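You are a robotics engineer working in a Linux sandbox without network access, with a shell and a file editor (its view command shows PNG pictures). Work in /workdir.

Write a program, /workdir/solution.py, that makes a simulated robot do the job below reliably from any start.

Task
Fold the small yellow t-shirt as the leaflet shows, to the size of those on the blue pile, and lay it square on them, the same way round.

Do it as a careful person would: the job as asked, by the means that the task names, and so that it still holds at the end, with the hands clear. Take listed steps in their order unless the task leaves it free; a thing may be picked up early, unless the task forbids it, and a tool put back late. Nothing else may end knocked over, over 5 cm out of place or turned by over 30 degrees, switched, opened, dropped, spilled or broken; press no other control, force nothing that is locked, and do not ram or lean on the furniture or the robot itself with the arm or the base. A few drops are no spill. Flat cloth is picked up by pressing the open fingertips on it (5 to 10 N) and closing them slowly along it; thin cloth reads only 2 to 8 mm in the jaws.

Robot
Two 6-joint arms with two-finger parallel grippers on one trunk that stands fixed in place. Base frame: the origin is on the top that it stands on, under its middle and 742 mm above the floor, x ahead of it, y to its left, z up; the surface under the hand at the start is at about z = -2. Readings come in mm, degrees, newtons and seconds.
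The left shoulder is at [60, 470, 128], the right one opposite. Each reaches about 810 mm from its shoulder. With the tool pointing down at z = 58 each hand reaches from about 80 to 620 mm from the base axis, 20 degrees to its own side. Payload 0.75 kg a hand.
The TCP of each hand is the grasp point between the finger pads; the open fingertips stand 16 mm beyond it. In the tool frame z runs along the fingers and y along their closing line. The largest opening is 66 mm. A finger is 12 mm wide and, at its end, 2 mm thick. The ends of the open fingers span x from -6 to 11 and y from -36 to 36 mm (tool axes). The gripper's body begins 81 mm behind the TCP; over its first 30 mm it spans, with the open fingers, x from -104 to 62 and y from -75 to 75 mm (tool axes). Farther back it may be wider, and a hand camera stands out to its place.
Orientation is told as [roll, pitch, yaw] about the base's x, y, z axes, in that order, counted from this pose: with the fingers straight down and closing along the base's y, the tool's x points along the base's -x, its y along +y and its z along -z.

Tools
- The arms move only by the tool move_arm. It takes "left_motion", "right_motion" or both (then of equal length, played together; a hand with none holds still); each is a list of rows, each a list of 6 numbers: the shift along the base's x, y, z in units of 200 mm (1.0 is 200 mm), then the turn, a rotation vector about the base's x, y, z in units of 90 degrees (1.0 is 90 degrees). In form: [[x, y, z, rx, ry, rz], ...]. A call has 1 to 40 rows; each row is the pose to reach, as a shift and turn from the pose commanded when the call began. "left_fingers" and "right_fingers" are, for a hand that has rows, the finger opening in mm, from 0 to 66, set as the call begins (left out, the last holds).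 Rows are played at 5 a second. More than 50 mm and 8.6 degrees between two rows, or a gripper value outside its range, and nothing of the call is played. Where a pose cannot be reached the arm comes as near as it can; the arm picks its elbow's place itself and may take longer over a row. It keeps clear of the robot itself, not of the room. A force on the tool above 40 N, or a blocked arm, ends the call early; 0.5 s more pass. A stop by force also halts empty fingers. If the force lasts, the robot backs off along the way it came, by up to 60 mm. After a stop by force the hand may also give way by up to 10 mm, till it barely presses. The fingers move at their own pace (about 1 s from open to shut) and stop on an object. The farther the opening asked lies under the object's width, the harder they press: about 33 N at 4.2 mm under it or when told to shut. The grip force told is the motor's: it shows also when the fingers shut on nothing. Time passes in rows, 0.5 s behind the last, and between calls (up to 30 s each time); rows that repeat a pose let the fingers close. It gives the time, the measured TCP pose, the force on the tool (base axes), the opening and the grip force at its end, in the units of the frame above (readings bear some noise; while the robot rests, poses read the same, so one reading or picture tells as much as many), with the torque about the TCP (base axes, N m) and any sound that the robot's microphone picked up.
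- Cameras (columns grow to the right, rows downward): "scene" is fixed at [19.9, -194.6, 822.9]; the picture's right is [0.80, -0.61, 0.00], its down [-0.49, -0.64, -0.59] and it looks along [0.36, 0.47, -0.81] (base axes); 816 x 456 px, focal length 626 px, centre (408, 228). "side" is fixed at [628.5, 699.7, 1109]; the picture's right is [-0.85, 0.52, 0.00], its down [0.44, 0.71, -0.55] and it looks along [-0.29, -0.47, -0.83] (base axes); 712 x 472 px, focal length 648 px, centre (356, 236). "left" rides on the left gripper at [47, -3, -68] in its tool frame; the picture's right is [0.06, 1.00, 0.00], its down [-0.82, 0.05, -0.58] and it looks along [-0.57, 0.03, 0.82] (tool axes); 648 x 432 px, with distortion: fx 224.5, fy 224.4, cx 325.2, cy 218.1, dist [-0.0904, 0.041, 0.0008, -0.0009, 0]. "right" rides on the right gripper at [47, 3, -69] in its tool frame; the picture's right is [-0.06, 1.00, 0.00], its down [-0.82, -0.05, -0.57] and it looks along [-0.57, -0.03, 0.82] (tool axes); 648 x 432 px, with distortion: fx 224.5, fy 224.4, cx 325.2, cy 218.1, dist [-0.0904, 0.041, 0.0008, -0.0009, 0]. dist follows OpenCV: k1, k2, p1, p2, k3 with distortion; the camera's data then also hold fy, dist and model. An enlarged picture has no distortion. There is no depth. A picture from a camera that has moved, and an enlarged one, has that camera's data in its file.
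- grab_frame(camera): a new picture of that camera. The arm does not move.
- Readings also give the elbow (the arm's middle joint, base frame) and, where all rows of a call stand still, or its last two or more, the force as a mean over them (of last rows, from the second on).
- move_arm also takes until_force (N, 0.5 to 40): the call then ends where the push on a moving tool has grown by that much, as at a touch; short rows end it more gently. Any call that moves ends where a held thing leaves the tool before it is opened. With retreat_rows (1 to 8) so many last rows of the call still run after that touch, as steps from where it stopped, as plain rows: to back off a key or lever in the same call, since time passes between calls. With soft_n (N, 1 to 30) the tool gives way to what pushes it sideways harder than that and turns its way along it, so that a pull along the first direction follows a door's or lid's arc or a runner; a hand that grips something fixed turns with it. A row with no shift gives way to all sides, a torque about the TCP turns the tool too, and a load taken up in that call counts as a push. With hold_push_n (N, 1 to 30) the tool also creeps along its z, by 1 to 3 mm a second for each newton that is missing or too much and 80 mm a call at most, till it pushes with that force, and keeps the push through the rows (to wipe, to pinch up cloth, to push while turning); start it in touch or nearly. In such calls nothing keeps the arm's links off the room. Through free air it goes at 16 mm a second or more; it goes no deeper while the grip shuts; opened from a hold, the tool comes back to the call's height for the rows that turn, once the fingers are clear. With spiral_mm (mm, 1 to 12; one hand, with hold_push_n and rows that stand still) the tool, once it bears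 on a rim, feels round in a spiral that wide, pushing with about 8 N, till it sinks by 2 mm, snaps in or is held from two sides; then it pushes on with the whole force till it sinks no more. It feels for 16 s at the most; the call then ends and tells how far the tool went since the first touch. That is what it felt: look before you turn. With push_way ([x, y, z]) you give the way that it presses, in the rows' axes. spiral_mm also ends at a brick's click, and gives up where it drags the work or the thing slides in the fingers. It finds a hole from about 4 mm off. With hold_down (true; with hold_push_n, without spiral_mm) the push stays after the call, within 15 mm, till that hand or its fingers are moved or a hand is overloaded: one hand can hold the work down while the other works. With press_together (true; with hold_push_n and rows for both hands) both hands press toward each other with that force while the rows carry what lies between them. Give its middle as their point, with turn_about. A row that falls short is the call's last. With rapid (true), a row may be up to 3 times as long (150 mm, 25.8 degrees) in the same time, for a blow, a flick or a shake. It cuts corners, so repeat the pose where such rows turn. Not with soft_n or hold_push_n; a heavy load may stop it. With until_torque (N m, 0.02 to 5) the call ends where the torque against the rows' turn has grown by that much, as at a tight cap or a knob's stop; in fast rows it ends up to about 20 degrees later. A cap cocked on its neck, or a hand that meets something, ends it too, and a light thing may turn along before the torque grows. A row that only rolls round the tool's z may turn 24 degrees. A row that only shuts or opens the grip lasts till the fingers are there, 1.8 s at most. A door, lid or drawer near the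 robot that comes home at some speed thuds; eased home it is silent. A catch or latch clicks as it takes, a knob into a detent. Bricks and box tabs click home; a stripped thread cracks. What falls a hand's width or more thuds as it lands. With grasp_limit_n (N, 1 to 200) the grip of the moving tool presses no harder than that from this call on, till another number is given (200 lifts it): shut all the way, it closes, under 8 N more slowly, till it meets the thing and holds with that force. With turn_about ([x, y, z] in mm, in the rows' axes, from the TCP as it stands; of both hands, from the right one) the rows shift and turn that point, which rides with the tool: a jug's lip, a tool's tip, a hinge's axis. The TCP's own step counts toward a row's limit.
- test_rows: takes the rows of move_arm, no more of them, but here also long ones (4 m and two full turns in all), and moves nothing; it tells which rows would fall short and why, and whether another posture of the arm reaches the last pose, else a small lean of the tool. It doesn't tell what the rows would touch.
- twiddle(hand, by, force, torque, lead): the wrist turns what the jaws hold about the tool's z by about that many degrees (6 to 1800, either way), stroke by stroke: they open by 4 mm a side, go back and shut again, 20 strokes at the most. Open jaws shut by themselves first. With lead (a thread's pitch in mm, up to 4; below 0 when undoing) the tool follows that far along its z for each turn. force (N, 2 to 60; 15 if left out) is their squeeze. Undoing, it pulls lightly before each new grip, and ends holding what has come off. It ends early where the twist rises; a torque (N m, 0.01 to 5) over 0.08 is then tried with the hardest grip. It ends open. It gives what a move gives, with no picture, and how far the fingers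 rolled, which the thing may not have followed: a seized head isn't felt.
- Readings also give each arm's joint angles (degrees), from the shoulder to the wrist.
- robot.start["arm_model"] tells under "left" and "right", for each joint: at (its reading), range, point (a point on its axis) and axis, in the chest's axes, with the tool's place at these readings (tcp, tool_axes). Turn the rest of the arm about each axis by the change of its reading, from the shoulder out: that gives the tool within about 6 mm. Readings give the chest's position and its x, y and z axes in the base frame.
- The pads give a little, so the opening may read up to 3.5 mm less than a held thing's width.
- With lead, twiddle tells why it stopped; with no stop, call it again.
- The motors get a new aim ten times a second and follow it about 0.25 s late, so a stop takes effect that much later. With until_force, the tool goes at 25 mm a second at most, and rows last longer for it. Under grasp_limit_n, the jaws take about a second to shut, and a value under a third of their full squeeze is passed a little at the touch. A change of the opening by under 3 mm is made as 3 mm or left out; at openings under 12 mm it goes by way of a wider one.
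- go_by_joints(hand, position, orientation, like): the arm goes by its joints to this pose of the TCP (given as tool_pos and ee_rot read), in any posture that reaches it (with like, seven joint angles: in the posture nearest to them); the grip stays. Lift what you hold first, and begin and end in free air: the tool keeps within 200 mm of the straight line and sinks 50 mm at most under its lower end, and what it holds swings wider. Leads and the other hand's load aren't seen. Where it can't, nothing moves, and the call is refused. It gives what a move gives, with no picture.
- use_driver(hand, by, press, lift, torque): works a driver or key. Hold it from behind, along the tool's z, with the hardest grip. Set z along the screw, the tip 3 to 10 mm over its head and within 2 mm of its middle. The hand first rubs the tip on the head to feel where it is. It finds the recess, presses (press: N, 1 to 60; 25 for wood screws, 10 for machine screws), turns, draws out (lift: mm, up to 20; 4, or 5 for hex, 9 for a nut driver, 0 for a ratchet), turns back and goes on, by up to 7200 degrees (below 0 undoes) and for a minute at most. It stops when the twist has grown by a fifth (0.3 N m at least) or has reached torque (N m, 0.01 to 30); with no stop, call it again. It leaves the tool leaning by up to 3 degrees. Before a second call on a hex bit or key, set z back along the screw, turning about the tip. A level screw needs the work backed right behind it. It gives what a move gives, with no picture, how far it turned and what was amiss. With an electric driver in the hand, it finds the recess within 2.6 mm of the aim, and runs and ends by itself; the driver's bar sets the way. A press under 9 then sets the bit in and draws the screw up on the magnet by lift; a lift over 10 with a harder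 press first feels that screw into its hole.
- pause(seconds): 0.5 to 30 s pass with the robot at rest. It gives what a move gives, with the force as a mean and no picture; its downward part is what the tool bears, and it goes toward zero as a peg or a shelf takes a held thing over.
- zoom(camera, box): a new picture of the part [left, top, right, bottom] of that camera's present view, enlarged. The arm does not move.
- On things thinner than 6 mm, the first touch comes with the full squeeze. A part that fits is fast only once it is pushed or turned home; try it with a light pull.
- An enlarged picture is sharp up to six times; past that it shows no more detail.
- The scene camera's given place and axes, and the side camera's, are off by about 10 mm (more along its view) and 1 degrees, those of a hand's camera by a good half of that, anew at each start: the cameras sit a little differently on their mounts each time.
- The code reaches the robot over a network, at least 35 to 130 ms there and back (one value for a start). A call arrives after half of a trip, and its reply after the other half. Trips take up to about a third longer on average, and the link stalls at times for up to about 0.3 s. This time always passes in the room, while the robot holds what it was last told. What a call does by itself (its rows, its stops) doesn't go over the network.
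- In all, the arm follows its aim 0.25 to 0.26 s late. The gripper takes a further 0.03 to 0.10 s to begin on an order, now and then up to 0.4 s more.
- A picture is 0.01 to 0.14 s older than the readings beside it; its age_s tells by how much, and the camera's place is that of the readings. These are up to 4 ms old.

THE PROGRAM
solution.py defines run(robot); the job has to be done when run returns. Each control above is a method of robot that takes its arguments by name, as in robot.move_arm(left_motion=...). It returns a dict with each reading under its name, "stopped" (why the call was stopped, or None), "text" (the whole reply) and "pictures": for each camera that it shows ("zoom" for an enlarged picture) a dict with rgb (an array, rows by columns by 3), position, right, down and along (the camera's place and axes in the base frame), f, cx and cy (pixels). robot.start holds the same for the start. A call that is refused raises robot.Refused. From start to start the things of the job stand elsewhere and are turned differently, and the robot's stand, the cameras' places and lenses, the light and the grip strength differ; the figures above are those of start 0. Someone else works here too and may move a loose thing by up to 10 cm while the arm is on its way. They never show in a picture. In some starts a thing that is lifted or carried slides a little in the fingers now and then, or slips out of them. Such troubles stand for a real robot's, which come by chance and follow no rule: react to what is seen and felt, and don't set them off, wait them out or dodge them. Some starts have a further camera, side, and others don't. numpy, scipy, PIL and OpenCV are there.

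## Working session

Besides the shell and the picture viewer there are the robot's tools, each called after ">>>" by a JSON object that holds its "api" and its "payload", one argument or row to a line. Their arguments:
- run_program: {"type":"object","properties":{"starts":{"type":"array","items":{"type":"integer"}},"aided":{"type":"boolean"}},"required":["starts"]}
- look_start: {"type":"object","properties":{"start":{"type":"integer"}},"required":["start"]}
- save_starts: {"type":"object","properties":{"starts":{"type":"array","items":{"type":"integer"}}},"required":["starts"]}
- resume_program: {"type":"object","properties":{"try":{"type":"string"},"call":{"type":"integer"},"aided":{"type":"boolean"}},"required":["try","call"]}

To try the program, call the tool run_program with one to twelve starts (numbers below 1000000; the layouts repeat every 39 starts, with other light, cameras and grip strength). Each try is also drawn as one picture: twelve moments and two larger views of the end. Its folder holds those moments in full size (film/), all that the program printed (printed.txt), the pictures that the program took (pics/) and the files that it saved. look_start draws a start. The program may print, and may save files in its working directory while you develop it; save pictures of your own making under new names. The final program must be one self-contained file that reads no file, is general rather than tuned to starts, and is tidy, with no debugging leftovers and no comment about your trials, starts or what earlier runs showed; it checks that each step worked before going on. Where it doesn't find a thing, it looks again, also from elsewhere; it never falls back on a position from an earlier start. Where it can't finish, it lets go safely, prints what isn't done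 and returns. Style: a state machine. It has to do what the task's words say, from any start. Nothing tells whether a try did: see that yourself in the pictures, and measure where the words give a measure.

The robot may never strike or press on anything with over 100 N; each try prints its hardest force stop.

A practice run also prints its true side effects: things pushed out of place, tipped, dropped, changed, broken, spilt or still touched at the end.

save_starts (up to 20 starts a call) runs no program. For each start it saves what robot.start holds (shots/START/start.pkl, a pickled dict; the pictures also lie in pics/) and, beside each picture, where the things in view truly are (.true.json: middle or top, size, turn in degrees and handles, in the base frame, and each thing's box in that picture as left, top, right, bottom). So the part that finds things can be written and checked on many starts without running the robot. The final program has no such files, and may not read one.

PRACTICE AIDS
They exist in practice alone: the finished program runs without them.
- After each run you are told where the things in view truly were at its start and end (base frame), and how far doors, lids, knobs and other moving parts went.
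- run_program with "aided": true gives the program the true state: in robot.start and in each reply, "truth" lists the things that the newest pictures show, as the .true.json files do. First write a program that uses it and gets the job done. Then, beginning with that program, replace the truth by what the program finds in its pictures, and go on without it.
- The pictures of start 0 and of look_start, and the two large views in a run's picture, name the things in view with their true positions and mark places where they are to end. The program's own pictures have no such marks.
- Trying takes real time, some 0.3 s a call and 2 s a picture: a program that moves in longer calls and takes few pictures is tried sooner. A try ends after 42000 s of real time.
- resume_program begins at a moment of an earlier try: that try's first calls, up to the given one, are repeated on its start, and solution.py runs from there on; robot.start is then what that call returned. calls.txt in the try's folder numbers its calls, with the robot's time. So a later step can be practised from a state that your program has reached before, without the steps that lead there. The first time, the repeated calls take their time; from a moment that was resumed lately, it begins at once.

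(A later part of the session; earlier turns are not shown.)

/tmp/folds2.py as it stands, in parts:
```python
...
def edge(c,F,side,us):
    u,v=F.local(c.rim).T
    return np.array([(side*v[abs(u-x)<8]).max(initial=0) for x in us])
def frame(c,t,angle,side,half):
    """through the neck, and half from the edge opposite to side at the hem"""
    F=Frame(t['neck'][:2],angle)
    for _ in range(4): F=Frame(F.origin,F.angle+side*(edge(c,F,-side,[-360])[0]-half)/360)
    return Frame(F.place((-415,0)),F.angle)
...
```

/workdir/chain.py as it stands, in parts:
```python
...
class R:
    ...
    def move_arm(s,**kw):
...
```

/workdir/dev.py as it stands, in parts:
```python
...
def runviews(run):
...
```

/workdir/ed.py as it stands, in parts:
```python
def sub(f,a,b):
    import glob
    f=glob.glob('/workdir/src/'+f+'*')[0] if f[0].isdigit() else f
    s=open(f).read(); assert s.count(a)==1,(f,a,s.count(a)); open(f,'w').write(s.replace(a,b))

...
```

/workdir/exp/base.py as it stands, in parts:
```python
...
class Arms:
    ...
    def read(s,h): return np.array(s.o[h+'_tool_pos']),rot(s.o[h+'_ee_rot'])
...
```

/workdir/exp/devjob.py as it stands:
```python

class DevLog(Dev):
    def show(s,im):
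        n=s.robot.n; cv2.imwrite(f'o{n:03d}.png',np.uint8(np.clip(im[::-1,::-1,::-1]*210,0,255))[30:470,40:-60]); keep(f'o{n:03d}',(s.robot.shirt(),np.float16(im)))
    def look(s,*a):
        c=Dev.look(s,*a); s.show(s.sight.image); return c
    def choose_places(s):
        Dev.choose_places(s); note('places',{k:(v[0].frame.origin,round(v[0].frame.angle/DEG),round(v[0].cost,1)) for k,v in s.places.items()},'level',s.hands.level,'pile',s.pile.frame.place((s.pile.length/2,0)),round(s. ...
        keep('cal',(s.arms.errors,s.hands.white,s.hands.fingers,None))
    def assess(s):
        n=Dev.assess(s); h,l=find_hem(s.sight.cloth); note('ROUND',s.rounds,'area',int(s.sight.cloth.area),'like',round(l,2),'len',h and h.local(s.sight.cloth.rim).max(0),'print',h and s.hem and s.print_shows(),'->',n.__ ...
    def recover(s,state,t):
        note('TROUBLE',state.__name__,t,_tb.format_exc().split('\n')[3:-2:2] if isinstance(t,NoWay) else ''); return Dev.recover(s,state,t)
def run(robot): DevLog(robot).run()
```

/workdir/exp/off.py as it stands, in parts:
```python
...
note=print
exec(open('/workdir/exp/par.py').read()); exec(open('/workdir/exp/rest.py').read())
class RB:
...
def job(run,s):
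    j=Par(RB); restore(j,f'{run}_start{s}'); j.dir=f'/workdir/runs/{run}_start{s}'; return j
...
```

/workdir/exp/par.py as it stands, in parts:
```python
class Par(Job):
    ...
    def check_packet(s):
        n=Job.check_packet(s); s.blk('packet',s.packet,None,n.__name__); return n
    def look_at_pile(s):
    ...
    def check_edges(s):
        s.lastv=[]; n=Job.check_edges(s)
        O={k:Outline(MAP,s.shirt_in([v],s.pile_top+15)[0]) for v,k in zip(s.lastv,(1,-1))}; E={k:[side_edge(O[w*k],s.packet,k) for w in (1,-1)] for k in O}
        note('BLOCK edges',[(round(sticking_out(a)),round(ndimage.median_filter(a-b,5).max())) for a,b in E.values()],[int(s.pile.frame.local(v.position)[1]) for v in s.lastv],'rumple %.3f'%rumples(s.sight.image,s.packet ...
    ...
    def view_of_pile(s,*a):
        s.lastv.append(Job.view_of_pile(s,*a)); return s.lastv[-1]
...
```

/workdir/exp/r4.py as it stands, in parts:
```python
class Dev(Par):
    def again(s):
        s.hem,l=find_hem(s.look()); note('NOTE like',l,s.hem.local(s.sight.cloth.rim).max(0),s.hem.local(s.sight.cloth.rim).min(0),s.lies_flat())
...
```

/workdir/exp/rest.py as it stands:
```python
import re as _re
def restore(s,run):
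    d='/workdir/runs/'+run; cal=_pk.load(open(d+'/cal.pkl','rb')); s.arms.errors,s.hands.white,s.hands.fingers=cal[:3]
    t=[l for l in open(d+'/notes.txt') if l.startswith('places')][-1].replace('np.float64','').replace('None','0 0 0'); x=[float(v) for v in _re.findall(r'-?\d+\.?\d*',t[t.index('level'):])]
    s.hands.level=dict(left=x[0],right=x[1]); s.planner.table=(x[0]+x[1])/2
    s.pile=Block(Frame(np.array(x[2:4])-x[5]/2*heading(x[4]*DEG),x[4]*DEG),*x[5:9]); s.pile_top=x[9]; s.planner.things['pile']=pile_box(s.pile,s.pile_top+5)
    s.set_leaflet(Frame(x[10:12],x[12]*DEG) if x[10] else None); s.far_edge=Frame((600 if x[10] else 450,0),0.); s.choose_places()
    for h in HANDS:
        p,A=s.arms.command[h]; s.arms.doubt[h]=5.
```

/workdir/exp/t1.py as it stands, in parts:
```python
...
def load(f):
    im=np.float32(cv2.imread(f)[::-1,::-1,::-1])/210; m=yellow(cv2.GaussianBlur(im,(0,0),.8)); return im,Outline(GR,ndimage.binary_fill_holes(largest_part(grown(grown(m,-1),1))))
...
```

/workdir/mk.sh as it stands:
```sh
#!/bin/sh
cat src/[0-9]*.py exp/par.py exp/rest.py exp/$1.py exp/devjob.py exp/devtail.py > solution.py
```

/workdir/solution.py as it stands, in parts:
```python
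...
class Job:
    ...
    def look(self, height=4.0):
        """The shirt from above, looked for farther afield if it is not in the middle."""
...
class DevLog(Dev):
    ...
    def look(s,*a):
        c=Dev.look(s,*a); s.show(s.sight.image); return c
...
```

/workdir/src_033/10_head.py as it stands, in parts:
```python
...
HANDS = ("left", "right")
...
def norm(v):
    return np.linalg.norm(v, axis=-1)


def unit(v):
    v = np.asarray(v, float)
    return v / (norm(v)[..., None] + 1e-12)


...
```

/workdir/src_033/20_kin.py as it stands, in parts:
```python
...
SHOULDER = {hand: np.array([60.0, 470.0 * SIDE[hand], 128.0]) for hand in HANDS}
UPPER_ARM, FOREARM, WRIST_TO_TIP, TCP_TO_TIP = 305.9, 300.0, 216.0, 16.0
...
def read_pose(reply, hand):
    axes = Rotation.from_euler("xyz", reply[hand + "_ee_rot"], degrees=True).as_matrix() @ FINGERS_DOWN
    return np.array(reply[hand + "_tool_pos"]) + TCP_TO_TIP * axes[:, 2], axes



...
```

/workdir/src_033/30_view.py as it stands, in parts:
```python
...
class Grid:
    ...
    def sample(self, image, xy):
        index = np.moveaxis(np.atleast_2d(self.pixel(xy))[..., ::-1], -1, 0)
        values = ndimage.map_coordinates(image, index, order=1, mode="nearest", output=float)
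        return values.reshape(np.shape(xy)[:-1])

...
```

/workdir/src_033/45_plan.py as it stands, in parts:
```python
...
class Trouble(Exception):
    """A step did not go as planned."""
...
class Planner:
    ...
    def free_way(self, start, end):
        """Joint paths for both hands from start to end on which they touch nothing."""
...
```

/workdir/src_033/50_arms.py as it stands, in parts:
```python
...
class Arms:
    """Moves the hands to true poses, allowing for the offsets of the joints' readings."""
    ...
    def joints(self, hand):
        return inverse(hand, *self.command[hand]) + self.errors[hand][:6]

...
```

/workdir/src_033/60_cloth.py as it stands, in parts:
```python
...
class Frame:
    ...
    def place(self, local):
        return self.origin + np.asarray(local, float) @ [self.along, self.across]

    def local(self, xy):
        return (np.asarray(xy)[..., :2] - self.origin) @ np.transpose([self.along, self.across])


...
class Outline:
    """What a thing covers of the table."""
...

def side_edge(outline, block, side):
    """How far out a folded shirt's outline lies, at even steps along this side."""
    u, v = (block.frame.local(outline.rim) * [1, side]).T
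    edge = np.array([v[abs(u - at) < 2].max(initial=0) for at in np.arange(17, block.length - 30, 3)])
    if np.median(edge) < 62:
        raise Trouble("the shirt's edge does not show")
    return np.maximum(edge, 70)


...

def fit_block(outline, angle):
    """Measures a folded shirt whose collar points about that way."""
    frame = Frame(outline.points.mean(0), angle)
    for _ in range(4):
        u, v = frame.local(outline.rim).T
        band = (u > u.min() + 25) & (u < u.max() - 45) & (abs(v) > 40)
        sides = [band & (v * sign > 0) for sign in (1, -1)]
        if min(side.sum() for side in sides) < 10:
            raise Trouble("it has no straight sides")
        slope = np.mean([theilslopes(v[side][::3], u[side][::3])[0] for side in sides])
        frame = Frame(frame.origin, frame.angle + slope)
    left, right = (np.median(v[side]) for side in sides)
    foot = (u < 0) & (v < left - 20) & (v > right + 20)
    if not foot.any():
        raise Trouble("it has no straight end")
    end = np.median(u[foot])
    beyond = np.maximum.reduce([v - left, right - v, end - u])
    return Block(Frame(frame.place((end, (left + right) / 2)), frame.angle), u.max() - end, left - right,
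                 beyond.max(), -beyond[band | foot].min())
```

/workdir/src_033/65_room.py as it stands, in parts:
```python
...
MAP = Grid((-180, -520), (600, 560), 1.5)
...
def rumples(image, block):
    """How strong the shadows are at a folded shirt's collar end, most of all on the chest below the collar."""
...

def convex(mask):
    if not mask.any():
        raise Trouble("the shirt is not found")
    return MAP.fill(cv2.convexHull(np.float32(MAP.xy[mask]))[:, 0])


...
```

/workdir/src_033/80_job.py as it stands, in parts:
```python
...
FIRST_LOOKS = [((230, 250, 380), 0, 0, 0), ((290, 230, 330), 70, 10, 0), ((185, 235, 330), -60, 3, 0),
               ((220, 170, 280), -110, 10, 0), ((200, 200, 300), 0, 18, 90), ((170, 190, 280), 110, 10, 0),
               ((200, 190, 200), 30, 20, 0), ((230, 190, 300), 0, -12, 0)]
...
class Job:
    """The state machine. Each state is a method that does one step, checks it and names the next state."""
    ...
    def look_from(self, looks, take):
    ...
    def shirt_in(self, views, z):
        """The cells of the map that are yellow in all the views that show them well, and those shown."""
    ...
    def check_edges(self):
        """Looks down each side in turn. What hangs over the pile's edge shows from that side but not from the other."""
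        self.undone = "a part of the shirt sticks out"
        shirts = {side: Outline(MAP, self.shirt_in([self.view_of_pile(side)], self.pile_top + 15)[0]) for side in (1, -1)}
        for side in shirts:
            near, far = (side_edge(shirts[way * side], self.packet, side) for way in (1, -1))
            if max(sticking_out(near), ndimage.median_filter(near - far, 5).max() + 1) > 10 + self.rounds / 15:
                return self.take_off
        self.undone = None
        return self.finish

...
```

```bash
cd /workdir; cat > /tmp/e.py <<'E'
from ed import sub, cut
sub('50','''    def pressed(self, hand, depth):''','''    def bend_elbows(self):
        """Rows do not bring back an elbow that is stretched beyond straight, so such an arm goes by its joints."""
        for hand in HANDS:
            angles, point = np.array(self.reply[hand + "_joint angles"]), np.array(self.reply[hand + "_tool_pos"])
            if angles[3] < STRAIGHT_ELBOW_DEGREES + 6:
                self.reply = self.robot.go_by_joints(
                    hand=hand, position=(point + 70 * unit(SHOULDER[hand] - point)).tolist(),
                    orientation=list(self.reply[hand + "_ee_rot"]), like=(angles + [0, -30, 0, 60, 0, -30, 0]).tolist())
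                self.command[hand] = read_pose(self.reply, hand)

    def pressed(self, hand, depth):''')
sub('20','''FINGERS_DOWN = np.diag''','''STRAIGHT_ELBOW_DEGREES = 11.3
FINGERS_DOWN = np.diag''')
sub('80','''        hands = self.hands
        views = self.look_from(FIRST_LOOKS, self.arms.view)''','''        hands = self.hands
        self.arms.bend_elbows()
        views = self.look_from(FIRST_LOOKS, self.arms.view)''')
sub('70','''        start = self.joints()
        paths = self.planner.free_way(''','''        self.arms.bend_elbows()
        start = self.joints()
        paths = self.planner.free_way(''')
E
grep -q bend_elbows src/50_arms.py || PYTHONPATH=. python3 /tmp/e.py; grep -n bend_elbows src/*.py; sed -n 1,60p exp/devtail.py
python3 - <<'E'
import cv2,numpy as np,glob,pickle
d='runs/033_start1804'
fs=sorted(glob.glob(d+'/c*_*.png'))[-3:]; print(fs)
ims=[cv2.imread(f) for f in fs]
f=cv2.resize(cv2.imread(sorted(glob.glob(d+'/film/*.png'))[-1]),ims[0].shape[1::-1])
cv2.imwrite('v/a.png',np.vstack([np.hstack(ims[:2]),np.hstack([ims[2],f])]))
m=99
for d in glob.glob('runs/03[123]_*'):
    if '1803' in d: continue
    for nm,kw,o in pickle.load(open(d+'/log.pkl','rb')):
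        if nm=='move_arm': m=min(m,o['left_joint angles'][3],o['right_joint angles'][3])
print('least elbow',m)
E
```

```text
src/50_arms.py:83:    def bend_elbows(self):
src/70_hands.py:64:        self.arms.bend_elbows()
src/80_job.py:109:        self.arms.bend_elbows()

# ======== development only
import pickle as _pk, time as _tm, os as _os, sys as _sys, traceback as _tb
np.set_printoptions(precision=1,suppress=True,linewidth=220)
START=int(_os.getcwd().split('start')[-1].split('_')[0]) if 'start' in _os.getcwd() else 0
_LOG=[]
def note(*a):
    with open('notes.txt','a') as f: print(*a,file=f)
def keep(name,obj): _pk.dump(obj,open(name+'.pkl','wb'))
class Proxy:
    def __init__(s,r): s.r=r; s.start=r.start; s.Refused=r.Refused; s.t0=_tm.time(); s.truth=r.start.get('truth',[]); s.n=0
    def __getattr__(s,name):
        def call(**kw):
            o=getattr(s.r,name)(**kw); s.n+=1
            pics=o.get('pictures') or {}
            for c,p in pics.items(): cv2.imwrite(f'c{s.n:03d}_{c}.png',np.ascontiguousarray(p['rgb'][...,::-1]),[cv2.IMWRITE_PNG_COMPRESSION,1])
            _LOG.append((name,kw,{**o,'pictures':{c:{k:v for k,v in p.items() if k!='rgb'} for c,p in pics.items()}}))
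            if o.get('truth'): s.truth=o['truth']
            if name=='move_arm':
                hs=[h for h in HANDS if h+'_motion' in kw]
                note(f"#{s.n} {o['time']:.1f}s/{_tm.time()-s.t0:.0f} rows {len(kw[hs[0]+'_motion'])}",*[f"{h[0]}:{read_pose(o,h)[0].round().astype(int)} F{np.array(o[h+'_ft_force'])} w{o[h+'_gripper_width']}/{o[h+'_finger_force']:.0f}" for h in hs],(o['stopped'] or '')[:70])
                for l in o['text'].split('\n'):
                    if not any(k in l for k in('left_','right_','chest','time:','joints allow','stopped in')): note('   !!',l)
            elif pics: note(f'#{s.n} pic',*pics)
            return o
        return call
    def shirt(s):
        for t in s.truth:
            if 'yellow' in t['name']:
                note('  truth own',np.int_(t['own_corners']).tolist(),'neck',t['neck'],'open',t['lies_open'],'top',t['top_z'],{k:v for k,v in t.items() if k not in('own_corners','neck','lies_open','top_z','name','centre','corners','box')}); return t
_run=run
def run(robot):
    p=Proxy(robot)
    try: _run(p)
    except Exception: note(_tb.format_exc()); print(_tb.format_exc()[-90:])
    finally: keep('log',_LOG)
['runs/033_start1804/c186_right.png', 'runs/033_start1804/c188_right.png', 'runs/033_start1804/c190_right.png']
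least elbow 24.2
```

View /workdir/v/a.png

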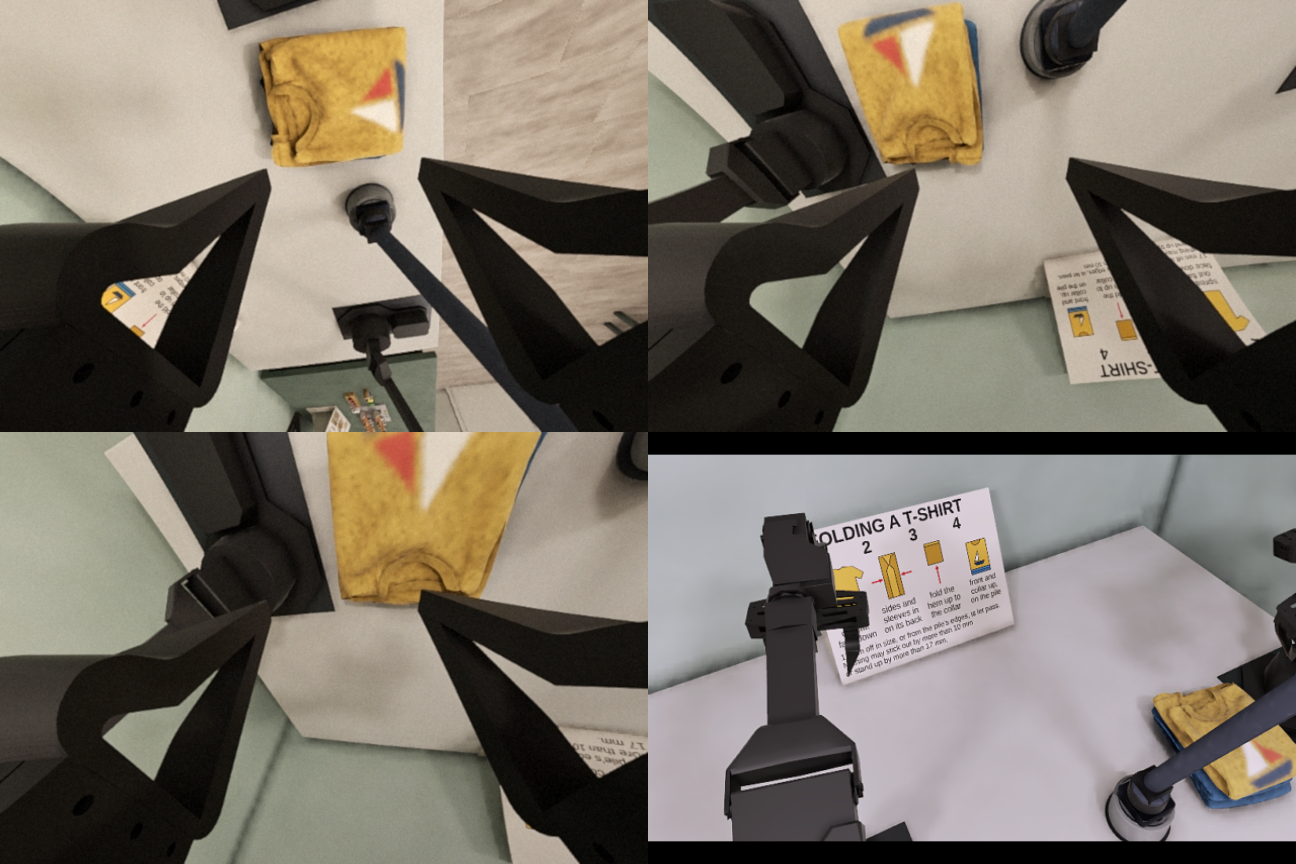

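```bash
cd /workdir; cat > /tmp/e.py <<'E'
from ed import sub, cut
sub('80','''        shirts = {side: Outline(MAP, self.shirt_in([self.view_of_pile(side)], self.pile_top + 15)[0]) for side in (1, -1)}
        for side in shirts:
            near, far = (side_edge(shirts[way * side], self.packet, side) for way in (1, -1))
            if max(sticking_out(near), ndimage.median_filter(near - far, 5).max() + 1) > 10 + self.rounds / 15:
                return self.take_off
''','''        sights = {side: self.shirt_in([self.view_of_pile(side)], self.pile_top + 15) for side in (1, -1)}
        for side in sights:
            (near, _), (far, seen) = sights[side], sights[-side]
            whole, shared, from_afar = (side_edge(mask, self.packet, side) for mask in (near, near & seen, far))
            if max(sticking_out(whole), ndimage.median_filter(shared - from_afar, 7).max() + 1) > 10 + self.rounds / 15:
                return self.take_off
''')
t=open('src/60_cloth.py').read(); a=t.index('def side_edge'); b=t.index('def fit_block')
t=t[:a]+'''def side_edge(mask, block, side):
    """How far out a folded shirt reaches on the map, at even steps along this side."""
    u, v = np.meshgrid(np.arange(17, block.length - 30, 3), np.arange(160))
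    return (v * (MAP.sample(np.float32(mask), block.frame.place(np.stack([u, side * v], -1))) > 0.5)).max(0)


def sticking_out(edge):
    """How far anything reaches beyond the straight line along such an edge."""
    steps = np.flatnonzero(edge > 62)
    if len(steps) < 10:
        raise Trouble("the shirt's edge does not show")
    level = edge[steps] - theilslopes(edge[steps], steps)[0] * steps
    return level.max() - np.median(level)


'''+t[b:]
a=t.index('def side_edge'); b=t.index('def fit_block'); part=t[a:b]; open('src/60_cloth.py','w').write(t[:a]+t[b:])
sub('65','def convex(mask):',part+'def convex(mask):')
t=open('exp/par.py').read()
a=t.index("        O={k:Outline(MAP,s.shirt_in"); b=t.index("; return n",a)
t=t[:a]+"""        O={k:s.shirt_in([v],s.pile_top+15) for v,k in zip(s.lastv,(1,-1))}; E={k:[side_edge(m,s.packet,k) for m in (O[k][0],O[k][0]&O[-k][1],O[-k][0])] for k in O}
        note('BLOCK edges',[(round(sticking_out(a)),round(ndimage.median_filter(b-c,7).max())) for a,b,c in E.values()],[int(s.pile.frame.local(v.position)[1]) for v in s.lastv],'rumple %.3f'%rumples(s.sight.image,s.packet),n.__name__)"""+t[b:]
open('exp/par.py','w').write(t)
E
PYTHONPATH=. python3 /tmp/e.py
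cat > /tmp/edge.py <<'E'
exec(open('/workdir/exp/off.py').read())
for run in sys.argv[1:]:
  for d in sorted(glob.glob(f'runs/{run}_*')):
    if not os.path.exists(d+'/cal.pkl'): continue
    txt=open(d+'/notes.txt').read()
    if 'BLOCK edges' not in txt: continue
    j=job(run,int(d[14:])); V=runviews(d)[0]; ks=list(V)[-3:]; z=j.pile_top+20
    m=V[ks[0]]; cl=Outline(MAP,convex(Job.shirt_in(_J,[m],z)[0])); pk=fit_block(cl,j.pile.frame.angle)
    O={s:Job.shirt_in(_J,[V[k]],j.pile_top+15) for s,k in zip((1,-1),ks[1:])}
    E={k:[side_edge(m,pk,k) for m in (O[k][0],O[k][0]&O[-k][1],O[-k][0])] for k in O}
    print(d,[(round(sticking_out(a)),round(ndimage.median_filter(b-c,7).max()),int((b<62).sum())) for a,b,c in E.values()])
E
python3 /tmp/edge.py 031 032 033; cat /tmp/q17.py; grep -h -B3 "BLOCK laid\|BLOCK packet" runs/033_start{1799,1806,1827,1796,1831}/notes.txt | grep "pic\|BLOCK" | cut -c1-70
```

```text
runs/031_start1678 [(2, -1, 0), (1, -1, 0)]
runs/031_start1680 [(4, 6, 0), (4, 4, 0)]
runs/031_start1692 [(10, 3, 0), (2, 1, 0)]
runs/031_start1715 [(2, 1, 0), (2, -2, 0)]
runs/032_start1721 [(2, 5, 0), (2, -1, 0)]
runs/032_start1723 [(3, 5, 0), (2, 4, 0)]
runs/032_start1726 [(2, 4, 0), (4, 5, 0)]
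runs/032_start1744 [(2, 4, 0), (3, 1, 0)]
runs/032_start1745 [(2, 3, 0), (6, 16, 0)]
runs/032_start1779 [(2, 3, 0), (1, 3, 0)]
runs/032_start1783 [(1, 2, 0), (2, 3, 0)]
runs/033_start1795 [(3, 6, 0), (3, -2, 0)]
runs/033_start1804 [(2, 2, 7), (1, 3, 0)]
runs/033_start1810 [(1, 3, 0), (1, -2, 0)]
runs/033_start1818 [(3, 2, 0), (2, -2, 0)]
runs/033_start1822 [(3, 1, 1), (2, 2, 0)]
import sys,cv2,numpy as np,glob
ims=[]
for a in sys.argv[1:]:
    r,s,n=a.split('/'); f=glob.glob(f'/workdir/runs/{r}_start{s}/c{int(n):03d}_*.png')[0]; im=cv2.imread(f)
    h=cv2.cvtColor(im,cv2.COLOR_BGR2HSV); m=(h[...,0]>12)&(h[...,0]<35)&(h[...,1]>110); y,x=np.median(np.argwhere(m),0).astype(int)
    y=max(y,95); x+=8; c=cv2.resize(im[y-95:y+95,x-95:x+95],(425,425),interpolation=cv2.INTER_CUBIC); cv2.putText(c,a,(3,14),0,.5,(0,0,255)); ims.append(c)
while len(ims)%4: ims.append(ims[0]*0)
cv2.imwrite('/workdir/v/a.png',np.vstack([np.hstack(ims[i:i+4]) for i in range(0,len(ims),4)]))
#177 pic left
#178 pic right
BLOCK packet [328  -5] 178.4 [227 166   4   5] carry_to_pile
#190 pic right
BLOCK laid [ 9 -5] 3.4 [200 174   6   7] collar 6 [  -8 -202  -11] [  
#198 pic right
BLOCK laid [ 9 -5] 2.9 [203 174   6   7] collar 0 [  -7 -202  -11] [  
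#210 pic right
BLOCK laid [ 3 -2] 0.9 [206 171   6   6] collar -8 [  -9 -200  -11] [ 
#181 pic left
#182 pic right
BLOCK packet [320 117] 170.8 [233 180   2   7] carry_to_pile
#194 pic right
BLOCK laid [5 1] -1.4 [202 186   1   3] collar -12 [ 160 -210  356] [ 
#201 pic right
BLOCK laid [4 0] -0.3 [203 187   2   4] collar -40 [ 160 -210  356] [ 
#208 pic right
BLOCK laid [4 0] -0.0 [203 187   2   5] collar -26 [ 160 -210  356] [ 
#194 pic left
#195 pic right
BLOCK packet [321 130] 172.7 [231 181   3   4] carry_to_pile
#208 pic right
BLOCK laid [  9 -21] 10.5 [209 198   4   5] collar 4 [  35 -250   11] 
#215 pic right
BLOCK laid [  9 -20] 10.3 [210 197   4   5] collar 0 [  36 -250   11] 
#230 pic right
BLOCK laid [ 4 -1] 3.9 [204 190   8  10] collar -4 [  36 -251   12] [ 
#245 pic right
BLOCK laid [2 3] 1.4 [205 189   7  12] collar 4 [  35 -250   11] [  45
#185 pic left
#186 pic right
BLOCK packet [200 -21] -19.4 [246 181  10  11] assess
#177 pic left
#178 pic right
BLOCK packet [250 -30] -5.7 [222 183  12   8] assess
```

```bash
cd /workdir; python3 /tmp/q17.py 033/1799/190 033/1799/210 033/1806/194 033/1806/208 033/1827/208 033/1827/245 033/1804/186 033/1822/199
```

```text
(no output)
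```

View /workdir/v/a.png

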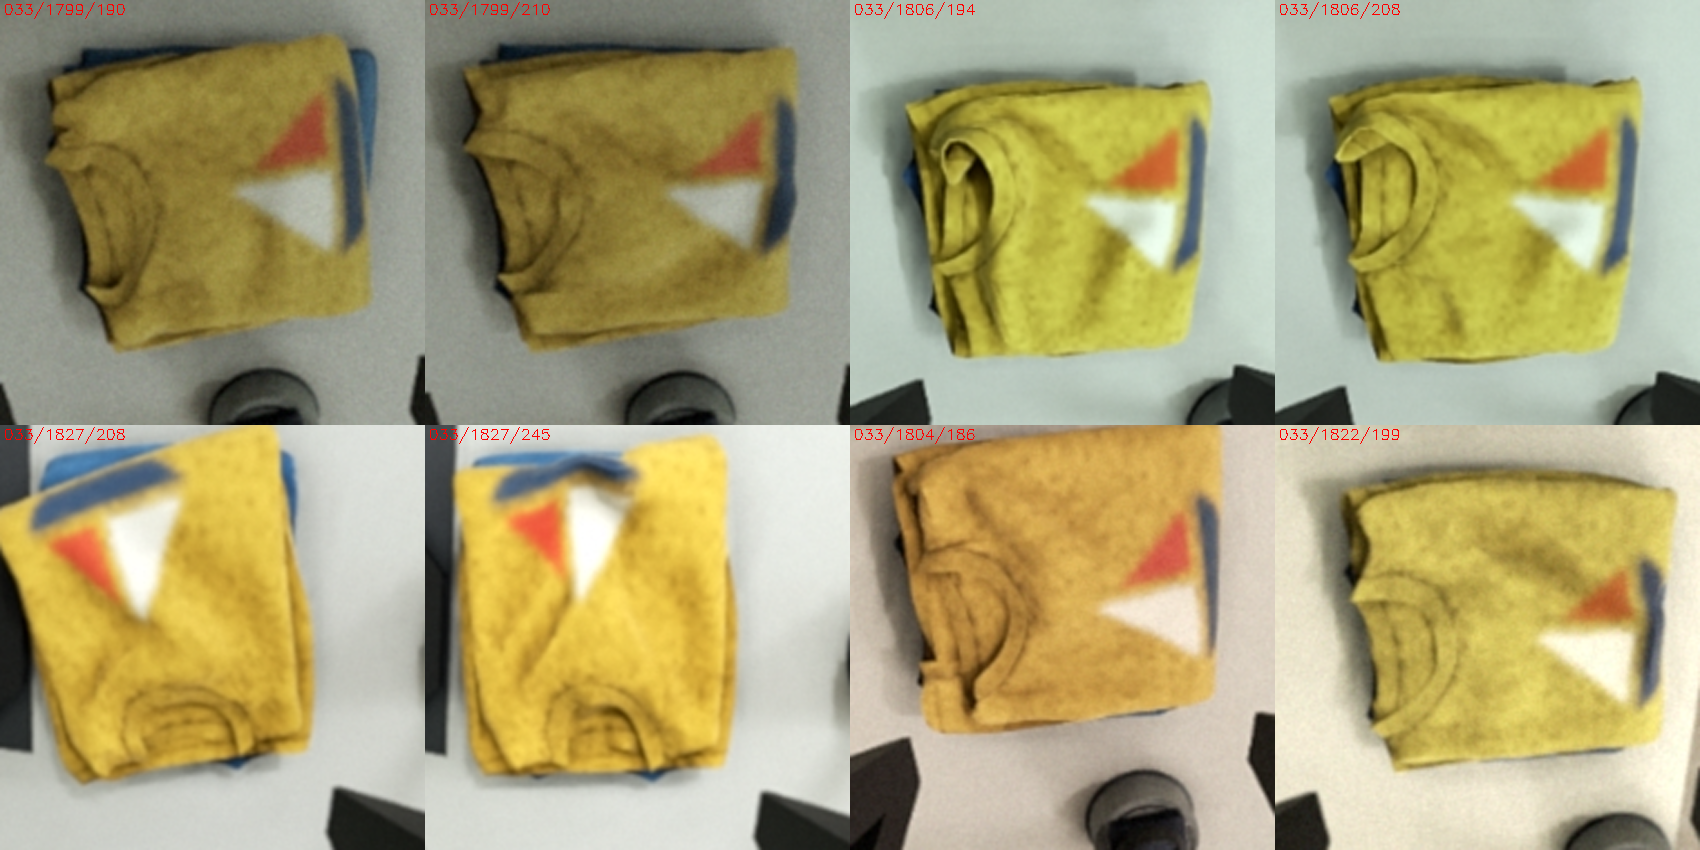

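```bash
cd /workdir; cat > exp/e18.py <<'E'
class Dev(Par):
    def assess(s):
        s.look(); return s.finish
E
./mk.sh e18; python3 -c "import ast;ast.parse(open('solution.py').read())"
```

```text
(no output)
```

>>> {"api": "run_program", "payload": {
  "starts": [1803],
  "aided": true
}}

```text
start 1803: the program ran to its end; ended at 57 s after 55 calls; force stops 0; side effects: none; picture: runs/035_start1803/film.png
truly, at the start (base frame, mm): small yellow t-shirt middle [87.0, -149.0, 13.0], its own corners (two of the hem, then the upper outer ends) [[140.0, -133.0, -5.0], [82.0, -154.0, -7.0], [63.0, -83.0, -7.0], [115.0, -269.0, -7.0]], the middle of its top edge [37.0, -178.0, -7.0], 22% lying open; folded blue t-shirt middle [193.0, 184.0, 23.0], turned 114.0 degrees; folded blue t-shirt middle [191.0, 193.0, 2.0], turned 111.0 degrees
truly, at the end (base frame, mm): small yellow t-shirt middle [87.0, -149.0, 13.0], its own corners (two of the hem, then the upper outer ends) [[140.0, -133.0, -5.0], [82.0, -154.0, -7.0], [63.0, -83.0, -7.0], [115.0, -269.0, -7.0]], the middle of its top edge [37.0, -178.0, -7.0], 22% lying open; folded blue t-shirt middle [193.0, 184.0, 23.0], turned 114.0 degrees; folded blue t-shirt middle [191.0, 193.0, 2.0], turned 111.0 degrees
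look_around: stopped in row 5 (left hand): the arm was blocked; the commanded pose is now the
look_around: stopped in row 3 (left hand): the arm was blocked; the commanded pose is now the
Not done: the shirt is not spread out
```

```bash
cd /workdir; ls runs | tail -4; cut -c1-250 runs/035_start1803/notes.txt | head -30; python3 - <<'E'
import pickle,numpy as np
np.set_printoptions(precision=2,suppress=True,linewidth=200)
L=pickle.load(open('runs/035_start1803/log.pkl','rb'))
for nm,kw,o in L[:14]:
    print(nm,kw if nm=='go_by_joints' else '',o.get('left_joint angles'),o.get('left_tool_pos'),o['stopped'])
print(L[0][2]['text'])
E
```

```text
033_start1823
033_start1827
033_start1831
035_start1803
#2 4.0s/3 rows 5 l:[328  96 377] F[ 0.   2.2 -4.8] w65.9/0 r:[ 229 -251  381] F[-0.6  1.7  1.5] w65.9/0 stopped in row 5 (left hand): the arm was blocked; the commanded pose 
   !! stops so far: 1
TROUBLE look_around stopped in row 5 (left hand): the arm was blocked; the commanded pose is now the measured one 
#3 5.4s/4 rows 1 l:[324 102 388] F[ 2.  -3.1  4.7] w30.1/0 r:[ 230 -251  381] F[1.4 1.3 3.6] w30.1/0 
   !! left hand out of reach, approached as far as the arm can: row 1 (row 1: joint 3, 5 at its end (1 is at the shoulder); short by 10.0 mm and 1.0 degrees)
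   !! stops so far: 1
#4 6.2s/5 rows 3 l:[324 102 388] F[ 1.6 -1.2  4.4] w30.1/0 r:[ 231 -250  397] F[-0.9 -0.5 -3.2] w30.1/0 
   !! left hand out of reach, approached as far as the arm can: row 1 (row 1: joint 3, 5 at its end (1 is at the shoulder); short by 15.0 mm and 6.0 degrees)
   !! stops so far: 1
#5 7.0s/5 rows 2 l:[324 102 388] F[ 0.9 -1.4  2.9] w30.1/0 r:[ 231 -248  414] F[-0.8 -0.7 -2.5] w30.1/0 
   !! left hand out of reach, approached as far as the arm can: row 1 (row 1: joint 3, 5 at its end (1 is at the shoulder); short by 14.0 mm and 5.0 degrees)
   !! stops so far: 1
#7 10.8s/8 rows 3 l:[327  98 378] F[-0.5 -0.2 -1.8] w65.9/0 r:[ 230 -251  385] F[-1.1  1.7  1.7] w65.9/0 stopped in row 3 (left hand): the arm was blocked; the commanded pose 
   !! stops so far: 2
TROUBLE look_around stopped in row 3 (left hand): the arm was blocked; the commanded pose is now the measured one 
#8 12.2s/9 rows 1 l:[327  98 378] F[ 0.   0.7 -1.5] w30.1/0 r:[ 230 -251  385] F[0.5 1.5 2.7] w30.1/0 
   !! left hand out of reach, approached as far as the arm can: row 1 (row 1: joint 3, 5 at its end (1 is at the shoulder); short by 10.0 mm and 1.0 degrees)
   !! stops so far: 2
#9 13.1s/10 rows 3 l:[327  98 378] F[ 0.   0.2 -1. ] w30.1/0 r:[ 231 -250  402] F[-0.5 -1.5 -2.7] w30.1/0 
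   !! left hand out of reach, approached as far as the arm can: row 1 (row 1: joint 3, 5 at its end (1 is at the shoulder); short by 16.0 mm and 6.0 degrees)
   !! stops so far: 2
#10 13.9s/10 rows 2 l:[327  98 378] F[-0.6 -0.3 -2.4] w30.1/0 r:[ 232 -248  418] F[ 0.5 -0.2 -1.6] w30.1/0 
   !! left hand out of reach, approached as far as the arm can: row 1 (row 1: joint 3, 5 at its end (1 is at the shoulder); short by 13.0 mm and 5.0 degrees)
   !! stops so far: 2
#12 17.0s/13 rows 2 l:[231 248 384] F[-0.1  0.4 -1.9] w65.9/0 r:[ 229 -251  388] F[1.7 1.7 3.6] w65.9/0 
   !! stops so far: 2
#13 pic left
#14 pic right
#15 18.8s/15 rows 4 l:[289 233 341] F[ 1.7 -1.8  4. ] w65.9/0 r:[ 288 -233  338] F[0.5 1.6 1. ] w65.9/0 
   !! stops so far: 2
go_by_joints {'hand': 'left', 'position': [261.72024151313514, 52.29383365844119, 189.15106933321863], 'orientation': [2.4, 1.1, 0.0], 'like': [64.2, 23.9, 0.0, 68.1, 0.0, 90.7, 64.2]} [64.3, 56.2, 0.0, 2.0, -0.1, 125.6, 64.2] [288.1, -2.1, 204.5] None
move_arm  [52.9, 33.3, 0.0, 4.6, 4.0, 125.5, 17.1] [325.9, 100.1, 391.9] stopped in row 5 (left hand): the arm was blocked; the commanded pose is now the measured one
move_arm  [52.9, 33.0, 0.0, 2.1, 3.8, 126.7, 17.1] [322.1, 106.5, 403.3] None
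move_arm  [52.9, 33.0, 0.0, 1.9, 3.8, 126.8, 17.1] [322.0, 106.7, 403.5] None
move_arm  [52.9, 33.1, 0.0, 1.8, 3.8, 126.8, 17.1] [322.0, 106.7, 403.5] None
go_by_joints {'hand': 'left', 'position': [287.12394857834914, 155.06057054002198, 366.82690012723356], 'orientation': [-7.7, -16.9, -37.3], 'like': [52.9, 3.1000000000000014, 0.0, 61.8, 3.8, 96.8, 17.1]} [52.9, 33.0, 0.0, 4.6, 3.8, 126.0, 17.1] [324.6, 102.7, 393.5] None
move_arm  [52.8, 32.0, 0.0, 6.9, 3.9, 124.9, 15.6] [325.2, 102.1, 393.2] stopped in row 3 (left hand): the arm was blocked; the commanded pose is now the measured one
move_arm  [52.8, 32.0, 0.0, 6.9, 4.0, 124.9, 15.7] [325.1, 102.0, 393.2] None
move_arm  [52.8, 32.0, 0.0, 6.9, 4.0, 124.9, 15.7] [325.1, 102.0, 393.2] None
move_arm  [52.8, 32.0, 0.0, 6.9, 4.0, 124.9, 15.7] [325.1, 102.0, 393.2] None
go_by_joints {'hand': 'left', 'position': [289.77946886603047, 151.03038648548016, 357.866145391442], 'orientation': [-7.0, -15.1, -38.9], 'like': [52.8, 2.0, 0.0, 66.9, 4.0, 94.9, 15.7]} [52.8, 2.5, 0.0, 65.9, 3.3, 97.8, 13.6] [292.2, 145.5, 342.1] None
move_arm  [51.8, -7.6, 0.0, 63.9, 1.0, 120.7, 0.2] [230.3, 248.7, 400.2] None
grab_frame  None None None
grab_frame  None None None
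time: 1.9
left_tool_pos: [288.1, -2.1, 204.5]
left_ee_rot: [3.4, 1.5, 0.1]
left_ft_force: [2.3, -5.0, 3.2]
left_wrist_torque: [-0.07, -0.01, 0.05]
left_gripper_width: 65.9
left_finger_force: 0.0
left_joint angles: [64.3, 56.2, 0.0, 2.0, -0.1, 125.6, 64.2]
left_elbow: [183.1, 216.0, 246.1]
right_tool_pos: [314.3, -420.3, 299.0]
right_ee_rot: [-0.4, 0.5, 0.1]
right_ft_force: [0.4, -0.3, -0.7]
right_wrist_torque: [-0.01, -0.04, 0.02]
right_gripper_width: 65.9
right_finger_force: 0.1
right_joint angles: [11.3, -17.1, 0.0, 94.3, -0.3, 103.4, 11.1]
right_elbow: [29.0, -476.1, 432.2]
chest position: [-0.1, 0.0, 128.0]
chest axes: [[1.0, 0.0, 0.0], [0.0, 1.0, 0.0], [0.0, 0.0, 1.0]]
```

```bash
cd /workdir; cat src/10_head.py src/20_kin.py > solution.py; cat >> solution.py <<'E'
def run(robot):
    o=robot.start
    def way(o):
        p,A=read_pose(o,'left'); return unit(p-WRIST_TO_TIP*A[:,2]-SHOULDER['left'])
    def rows(o,ds): return [[*(d*way(o)/200),0,0,0] for d in ds]
    f=open('notes.txt','w')
    for ds in ([-20,-50],[1,-20,-50],[2,-20,-50],[5,-20,-50],[10,-20,-50],[20,-20,-50],[40,0,-20,-50],[5,5,5,0,-2,-20,-50],[20,20,20,0,-2,-20,-50],[2,2,2,1,0,-1,-2,-20,-50]):
        print(ds,robot.test_rows(left_motion=rows(o,ds))['text'][:400].replace('\n',' | '),file=f)
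    for ds in ([3,3],[10,10,10],[30,30,30],[-5],[20,20,-20,-50],[40,0,-20,-50]):
        o=robot.move_arm(left_motion=rows(o,ds)); print(ds,o['left_joint angles'],o['left_tool_pos'],o['stopped'],[l for l in o['text'].split('\n') if 'reach' in l],file=f)
    f.close()
E
```

```text
(no output)
```

>>> {"api": "run_program", "payload": {
  "starts": [1803],
  "aided": true
}}

```text
start 1803: the program ran to its end; ended at 6 s after 16 calls; force stops 0; side effects: none; picture: runs/036_start1803/film.png
truly, at the start (base frame, mm): small yellow t-shirt middle [87.0, -149.0, 13.0], its own corners (two of the hem, then the upper outer ends) [[140.0, -133.0, -5.0], [82.0, -154.0, -7.0], [63.0, -83.0, -7.0], [115.0, -269.0, -7.0]], the middle of its top edge [37.0, -178.0, -7.0], 22% lying open; folded blue t-shirt middle [193.0, 184.0, 23.0], turned 114.0 degrees; folded blue t-shirt middle [191.0, 193.0, 2.0], turned 111.0 degrees
truly, at the end (base frame, mm): small yellow t-shirt middle [87.0, -149.0, 13.0], its own corners (two of the hem, then the upper outer ends) [[140.0, -133.0, -5.0], [82.0, -154.0, -7.0], [63.0, -83.0, -7.0], [115.0, -269.0, -7.0]], the middle of its top edge [37.0, -178.0, -7.0], 22% lying open; folded blue t-shirt middle [193.0, 184.0, 23.0], turned 114.0 degrees; folded blue t-shirt middle [191.0, 193.0, 2.0], turned 111.0 degrees
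```

```bash
cd /workdir; cat $(ls -d runs/* | tail -1)/notes.txt
```

```text
[-20, -50] every row is in reach
[1, -20, -50] every row is in reach
[2, -20, -50] every row is in reach
[5, -20, -50] left hand would fall short: row 1 (row 1: the arm is stretched; short by 5.0 mm and 0.0 degrees; another posture of the arm reaches the last pose)
[10, -20, -50] left hand would fall short: row 1 (row 1: the arm is stretched; short by 10.0 mm and 0.0 degrees; another posture of the arm reaches the last pose)
[20, -20, -50] left hand would fall short: row 1 (row 1: the arm is stretched; short by 20.0 mm and 0.0 degrees; another posture of the arm reaches the last pose)
[40, 0, -20, -50] left hand would fall short: row 1 (row 1: the arm is stretched; short by 40.0 mm and 0.0 degrees; another posture of the arm reaches the last pose)
[5, 5, 5, 0, -2, -20, -50] left hand would fall short: row 1, 2, 3 (row 1: the arm is stretched; short by 5.0 mm and 0.0 degrees; another posture of the arm reaches the last pose)
[20, 20, 20, 0, -2, -20, -50] left hand would fall short: row 1, 2, 3 (row 1: the arm is stretched; short by 20.0 mm and 0.0 degrees; another posture of the arm reaches the last pose)
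[2, 2, 2, 1, 0, -1, -2, -20, -50] every row is in reach
[3, 3] [64.2, 53.9, 0.0, 8.1, -0.1, 120.6, 64.2] [292.2, -10.1, 198.3] None []
[10, 10, 10] [64.2, 53.9, 0.0, 8.1, -0.1, 120.6, 64.2] [292.2, -10.1, 198.2] None ['left hand out of reach, approached as far as the arm can: row 1 (row 1: the arm is stretched; short by 10.0 mm and 0.0 degrees)']
[30, 30, 30] [64.2, 53.9, 0.0, 8.1, -0.1, 120.6, 64.2] [292.2, -10.1, 198.2] None ['left hand out of reach, approached as far as the arm can: row 1 (row 1: the arm is stretched; short by 31.0 mm and 0.0 degrees)']
[-5] [64.2, 56.1, 0.0, 2.7, -0.1, 123.8, 64.2] [290.3, -6.7, 201.8] None []
[20, 20, -20, -50] [64.2, 54.8, 0.0, 9.0, 0.0, 120.0, 64.2] [292.7, -12.3, 185.0] None ['left hand out of reach, approached as far as the arm can: row 1 (row 1: the arm is stretched; short by 14.0 mm and 0.0 degrees)']
[40, 0, -20, -50] [64.2, 54.8, 0.0, 9.0, 0.0, 119.9, 64.2] [292.6, -12.3, 185.4] None ['left hand out of reach, approached as far as the arm can: row 1 (row 1: the arm is stretched; short by 39.0 mm and 0.0 degrees)']
```

```bash
cd /workdir; cat src/10_head.py src/20_kin.py > solution.py; cat >> solution.py <<'E'
def run(robot):
    o=s=robot.start
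    def out(o):
        p,A=read_pose(o,'left'); w=p-WRIST_TO_TIP*A[:,2]-SHOULDER['left']; return (UPPER_ARM+FOREARM+1-norm(w))*unit(w),unit(w)
    f=open('notes.txt','w')
    def say(k,o): print(k,o['left_joint angles'],o['left_tool_pos'],o['stopped'],[l for l in o['text'].split('\n') if 'reach' in l],file=f,flush=True); return o
    for k in range(6):
        for t in range(4):
            d,w=out(o)
            if k%2==0:
                o=say('out',robot.move_arm(left_motion=[[*d/200,0,0,0]]*2))
                p=np.array(o['left_tool_pos'])
                o=say('joints',robot.go_by_joints(hand='left',position=(p-70*w).tolist(),orientation=o['left_ee_rot'],like=(np.array(o['left_joint angles'])+[0,-30,0,60,0,-30,0]).tolist()))
            else:
                o=say('rows',robot.move_arm(left_motion=[[*(d-x*w)/200,0,0,0] for x in (0,0,0,20,50)]))
            if o['left_joint angles'][3]>18: break
        for t in range(3):
            o=say('  back',robot.go_by_joints(hand='left',position=[290.3,-6.7,201.8],orientation=s['left_ee_rot'],like=[64.2,56.1,0,2.7,0,123.8,64.2]))
            if o['left_joint angles'][3]<11: break
E
```

```text
(no output)
```

>>> {"api": "run_program", "payload": {
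  "starts": [1803],
  "aided": true
}}

```text
start 1803: the program ran to its end; ended at 43 s after 34 calls; force stops 0; side effects: none; picture: runs/037_start1803/film.png
truly, at the start (base frame, mm): small yellow t-shirt middle [87.0, -149.0, 13.0], its own corners (two of the hem, then the upper outer ends) [[140.0, -133.0, -5.0], [82.0, -154.0, -7.0], [63.0, -83.0, -7.0], [115.0, -269.0, -7.0]], the middle of its top edge [37.0, -178.0, -7.0], 22% lying open; folded blue t-shirt middle [193.0, 184.0, 23.0], turned 114.0 degrees; folded blue t-shirt middle [191.0, 193.0, 2.0], turned 111.0 degrees
truly, at the end (base frame, mm): small yellow t-shirt middle [87.0, -149.0, 13.0], its own corners (two of the hem, then the upper outer ends) [[140.0, -133.0, -5.0], [82.0, -154.0, -7.0], [63.0, -83.0, -7.0], [115.0, -269.0, -7.0]], the middle of its top edge [37.0, -178.0, -7.0], 22% lying open; folded blue t-shirt middle [193.0, 184.0, 23.0], turned 114.0 degrees; folded blue t-shirt middle [191.0, 193.0, 2.0], turned 111.0 degrees
```

```bash
cd /workdir; cut -c1-200 $(ls -d runs/* | tail -1)/notes.txt
```

```text
out [64.2, 53.9, 0.0, 8.1, -0.1, 120.6, 64.2] [292.2, -10.1, 198.3] None []
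joints [64.2, 58.3, 0.0, 1.9, -0.2, 125.6, 64.2] [289.4, -4.2, 184.7] None []
out [64.2, 58.3, 0.0, 1.9, -0.2, 125.6, 64.2] [289.4, -4.2, 184.7] None []
joints [64.2, 60.0, 0.0, 1.9, -0.1, 126.1, 64.2] [289.3, -4.0, 169.7] None []
out [64.2, 60.1, 0.0, 1.9, -0.1, 126.1, 64.2] [289.5, -4.0, 169.2] None []
joints [64.2, 61.8, 0.0, 1.8, -0.1, 126.4, 64.2] [289.2, -4.0, 154.1] None []
out [64.2, 61.8, 0.0, 1.8, -0.1, 126.4, 64.2] [289.2, -3.9, 153.9] None []
joints [64.2, 63.4, 0.0, 1.8, -0.1, 126.5, 64.2] [289.5, -4.1, 139.7] None []
  back [64.2, 59.3, 0.0, 1.8, -0.1, 124.5, 64.2] [291.4, -8.4, 176.1] None []
rows [64.2, 57.6, 0.0, 2.0, -0.1, 126.6, 64.2] [287.4, -0.2, 191.6] None []
rows [64.2, 57.6, 0.0, 2.0, -0.1, 126.7, 64.2] [287.3, -0.2, 191.5] None []
rows [64.2, 57.8, 0.0, 2.1, -0.2, 126.6, 64.2] [287.6, -0.3, 189.6] stopped in row 5 (left hand): the arm was blocked; the commanded pose is now the measured one []
rows [64.3, 32.2, 0.0, 54.3, -0.2, 100.1, 64.3] [272.0, 31.8, 169.5] None []
  back [64.2, 48.7, 0.0, 19.6, 0.0, 115.8, 64.1] [290.1, -6.6, 193.0] None []
  back [64.2, 49.5, 0.0, 19.1, 0.0, 115.9, 64.1] [290.8, -8.0, 188.4] None []
  back [64.2, 49.5, 0.0, 19.1, 0.0, 115.9, 64.1] [290.8, -8.0, 188.3] None []
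out [64.2, 51.0, 0.0, 14.5, 0.0, 118.1, 64.1] [290.9, -8.6, 195.2] None []
joints [64.3, 27.4, 0.0, 66.9, 0.0, 91.5, 64.2] [264.0, 46.8, 145.9] None []
  back [64.2, 47.3, 0.0, 22.2, -0.1, 114.2, 64.1] [290.2, -6.2, 193.5] None []
  back [64.2, 47.8, 0.0, 21.1, -0.1, 114.8, 64.1] [290.4, -6.5, 194.0] None []
  back [64.2, 47.8, 0.0, 21.1, -0.1, 114.8, 64.1] [290.4, -6.5, 194.0] None []
rows [64.3, 31.9, 0.0, 55.8, -0.1, 97.0, 64.2] [274.1, 26.4, 163.8] None []
  back [64.2, 47.3, 0.0, 22.1, -0.1, 114.3, 64.1] [289.9, -5.8, 193.9] None []
  back [64.2, 47.3, 0.0, 22.0, -0.1, 114.4, 64.1] [290.0, -5.9, 194.2] None []
  back [64.2, 47.3, 0.0, 22.0, -0.1, 114.4, 64.1] [290.0, -5.9, 194.2] None []
out [64.2, 50.8, 0.0, 15.1, -0.1, 117.8, 64.1] [291.1, -8.2, 194.6] None []
joints [64.3, 27.6, 0.0, 66.8, -0.2, 91.7, 64.2] [264.5, 47.5, 145.0] None []
  back [64.2, 47.8, 0.0, 21.2, 0.0, 114.9, 64.1] [289.9, -6.2, 193.4] None []
  back [64.2, 48.9, 0.0, 19.0, 0.0, 116.0, 64.1] [290.2, -6.6, 194.3] None []
  back [64.2, 48.9, 0.0, 19.0, 0.0, 116.0, 64.1] [290.2, -6.6, 194.3] None []
rows [64.3, 31.9, 0.0, 56.0, 0.0, 97.1, 64.2] [273.5, 27.3, 163.4] None []
  back [64.2, 47.4, 0.0, 21.8, 0.0, 114.5, 64.1] [289.8, -5.9, 194.1] None []
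  back [64.2, 47.9, 0.0, 21.0, 0.0, 114.9, 64.1] [290.2, -6.7, 193.9] None []
  back [64.2, 47.9, 0.0, 21.0, 0.0, 114.9, 64.1] [290.2, -6.7, 193.9] None []
```

```bash
cd /workdir; python3 - <<'E'
t=open('src/50_arms.py').read(); a=t.index('    def bend_elbows'); b=t.index('    def pressed')
t=t[:a]+'''    def bend_elbows(self):
        """Swings an elbow that stands beyond straight through, by stretching the arm fully and drawing it in again."""
        for hand, dwell in itertools.product(HANDS, (3, 2, 4) * 4):
            if self.reply[hand + "_joint angles"][3] < STRAIGHT_ELBOW_DEGREES + 3:
                point, axes = self.command[hand]
                wrist = point - WRIST_TO_TIP * axes[:, 2] - SHOULDER[hand]
                shifts = np.outer(UPPER_ARM + FOREARM + np.r_[np.ones(dwell), -20, -40], unit(wrist)) - wrist
                self.reply = self.robot.move_arm(**{hand + "_motion": np.c_[shifts / 200, 0 * shifts].tolist()})
                halted = self.reply["stopped"] or "out of reach" in self.reply["text"]
                self.command[hand] = read_pose(self.reply, hand) if halted else (point + shifts[-1], axes)

'''+t[b:]
open('src/50_arms.py','w').write(t)
E
cat src/[0-9]*.py > solution.py; cat >> solution.py <<'E'
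def run(robot):
    class R:
        start=robot.start
        def move_arm(s,**k):
            o=robot.move_arm(**k); print(len(k['left_motion']),o['left_joint angles'],o['stopped'],'reach' in o['text']); return o
    Arms(R()).bend_elbows()
E
```

```text
(no output)
```

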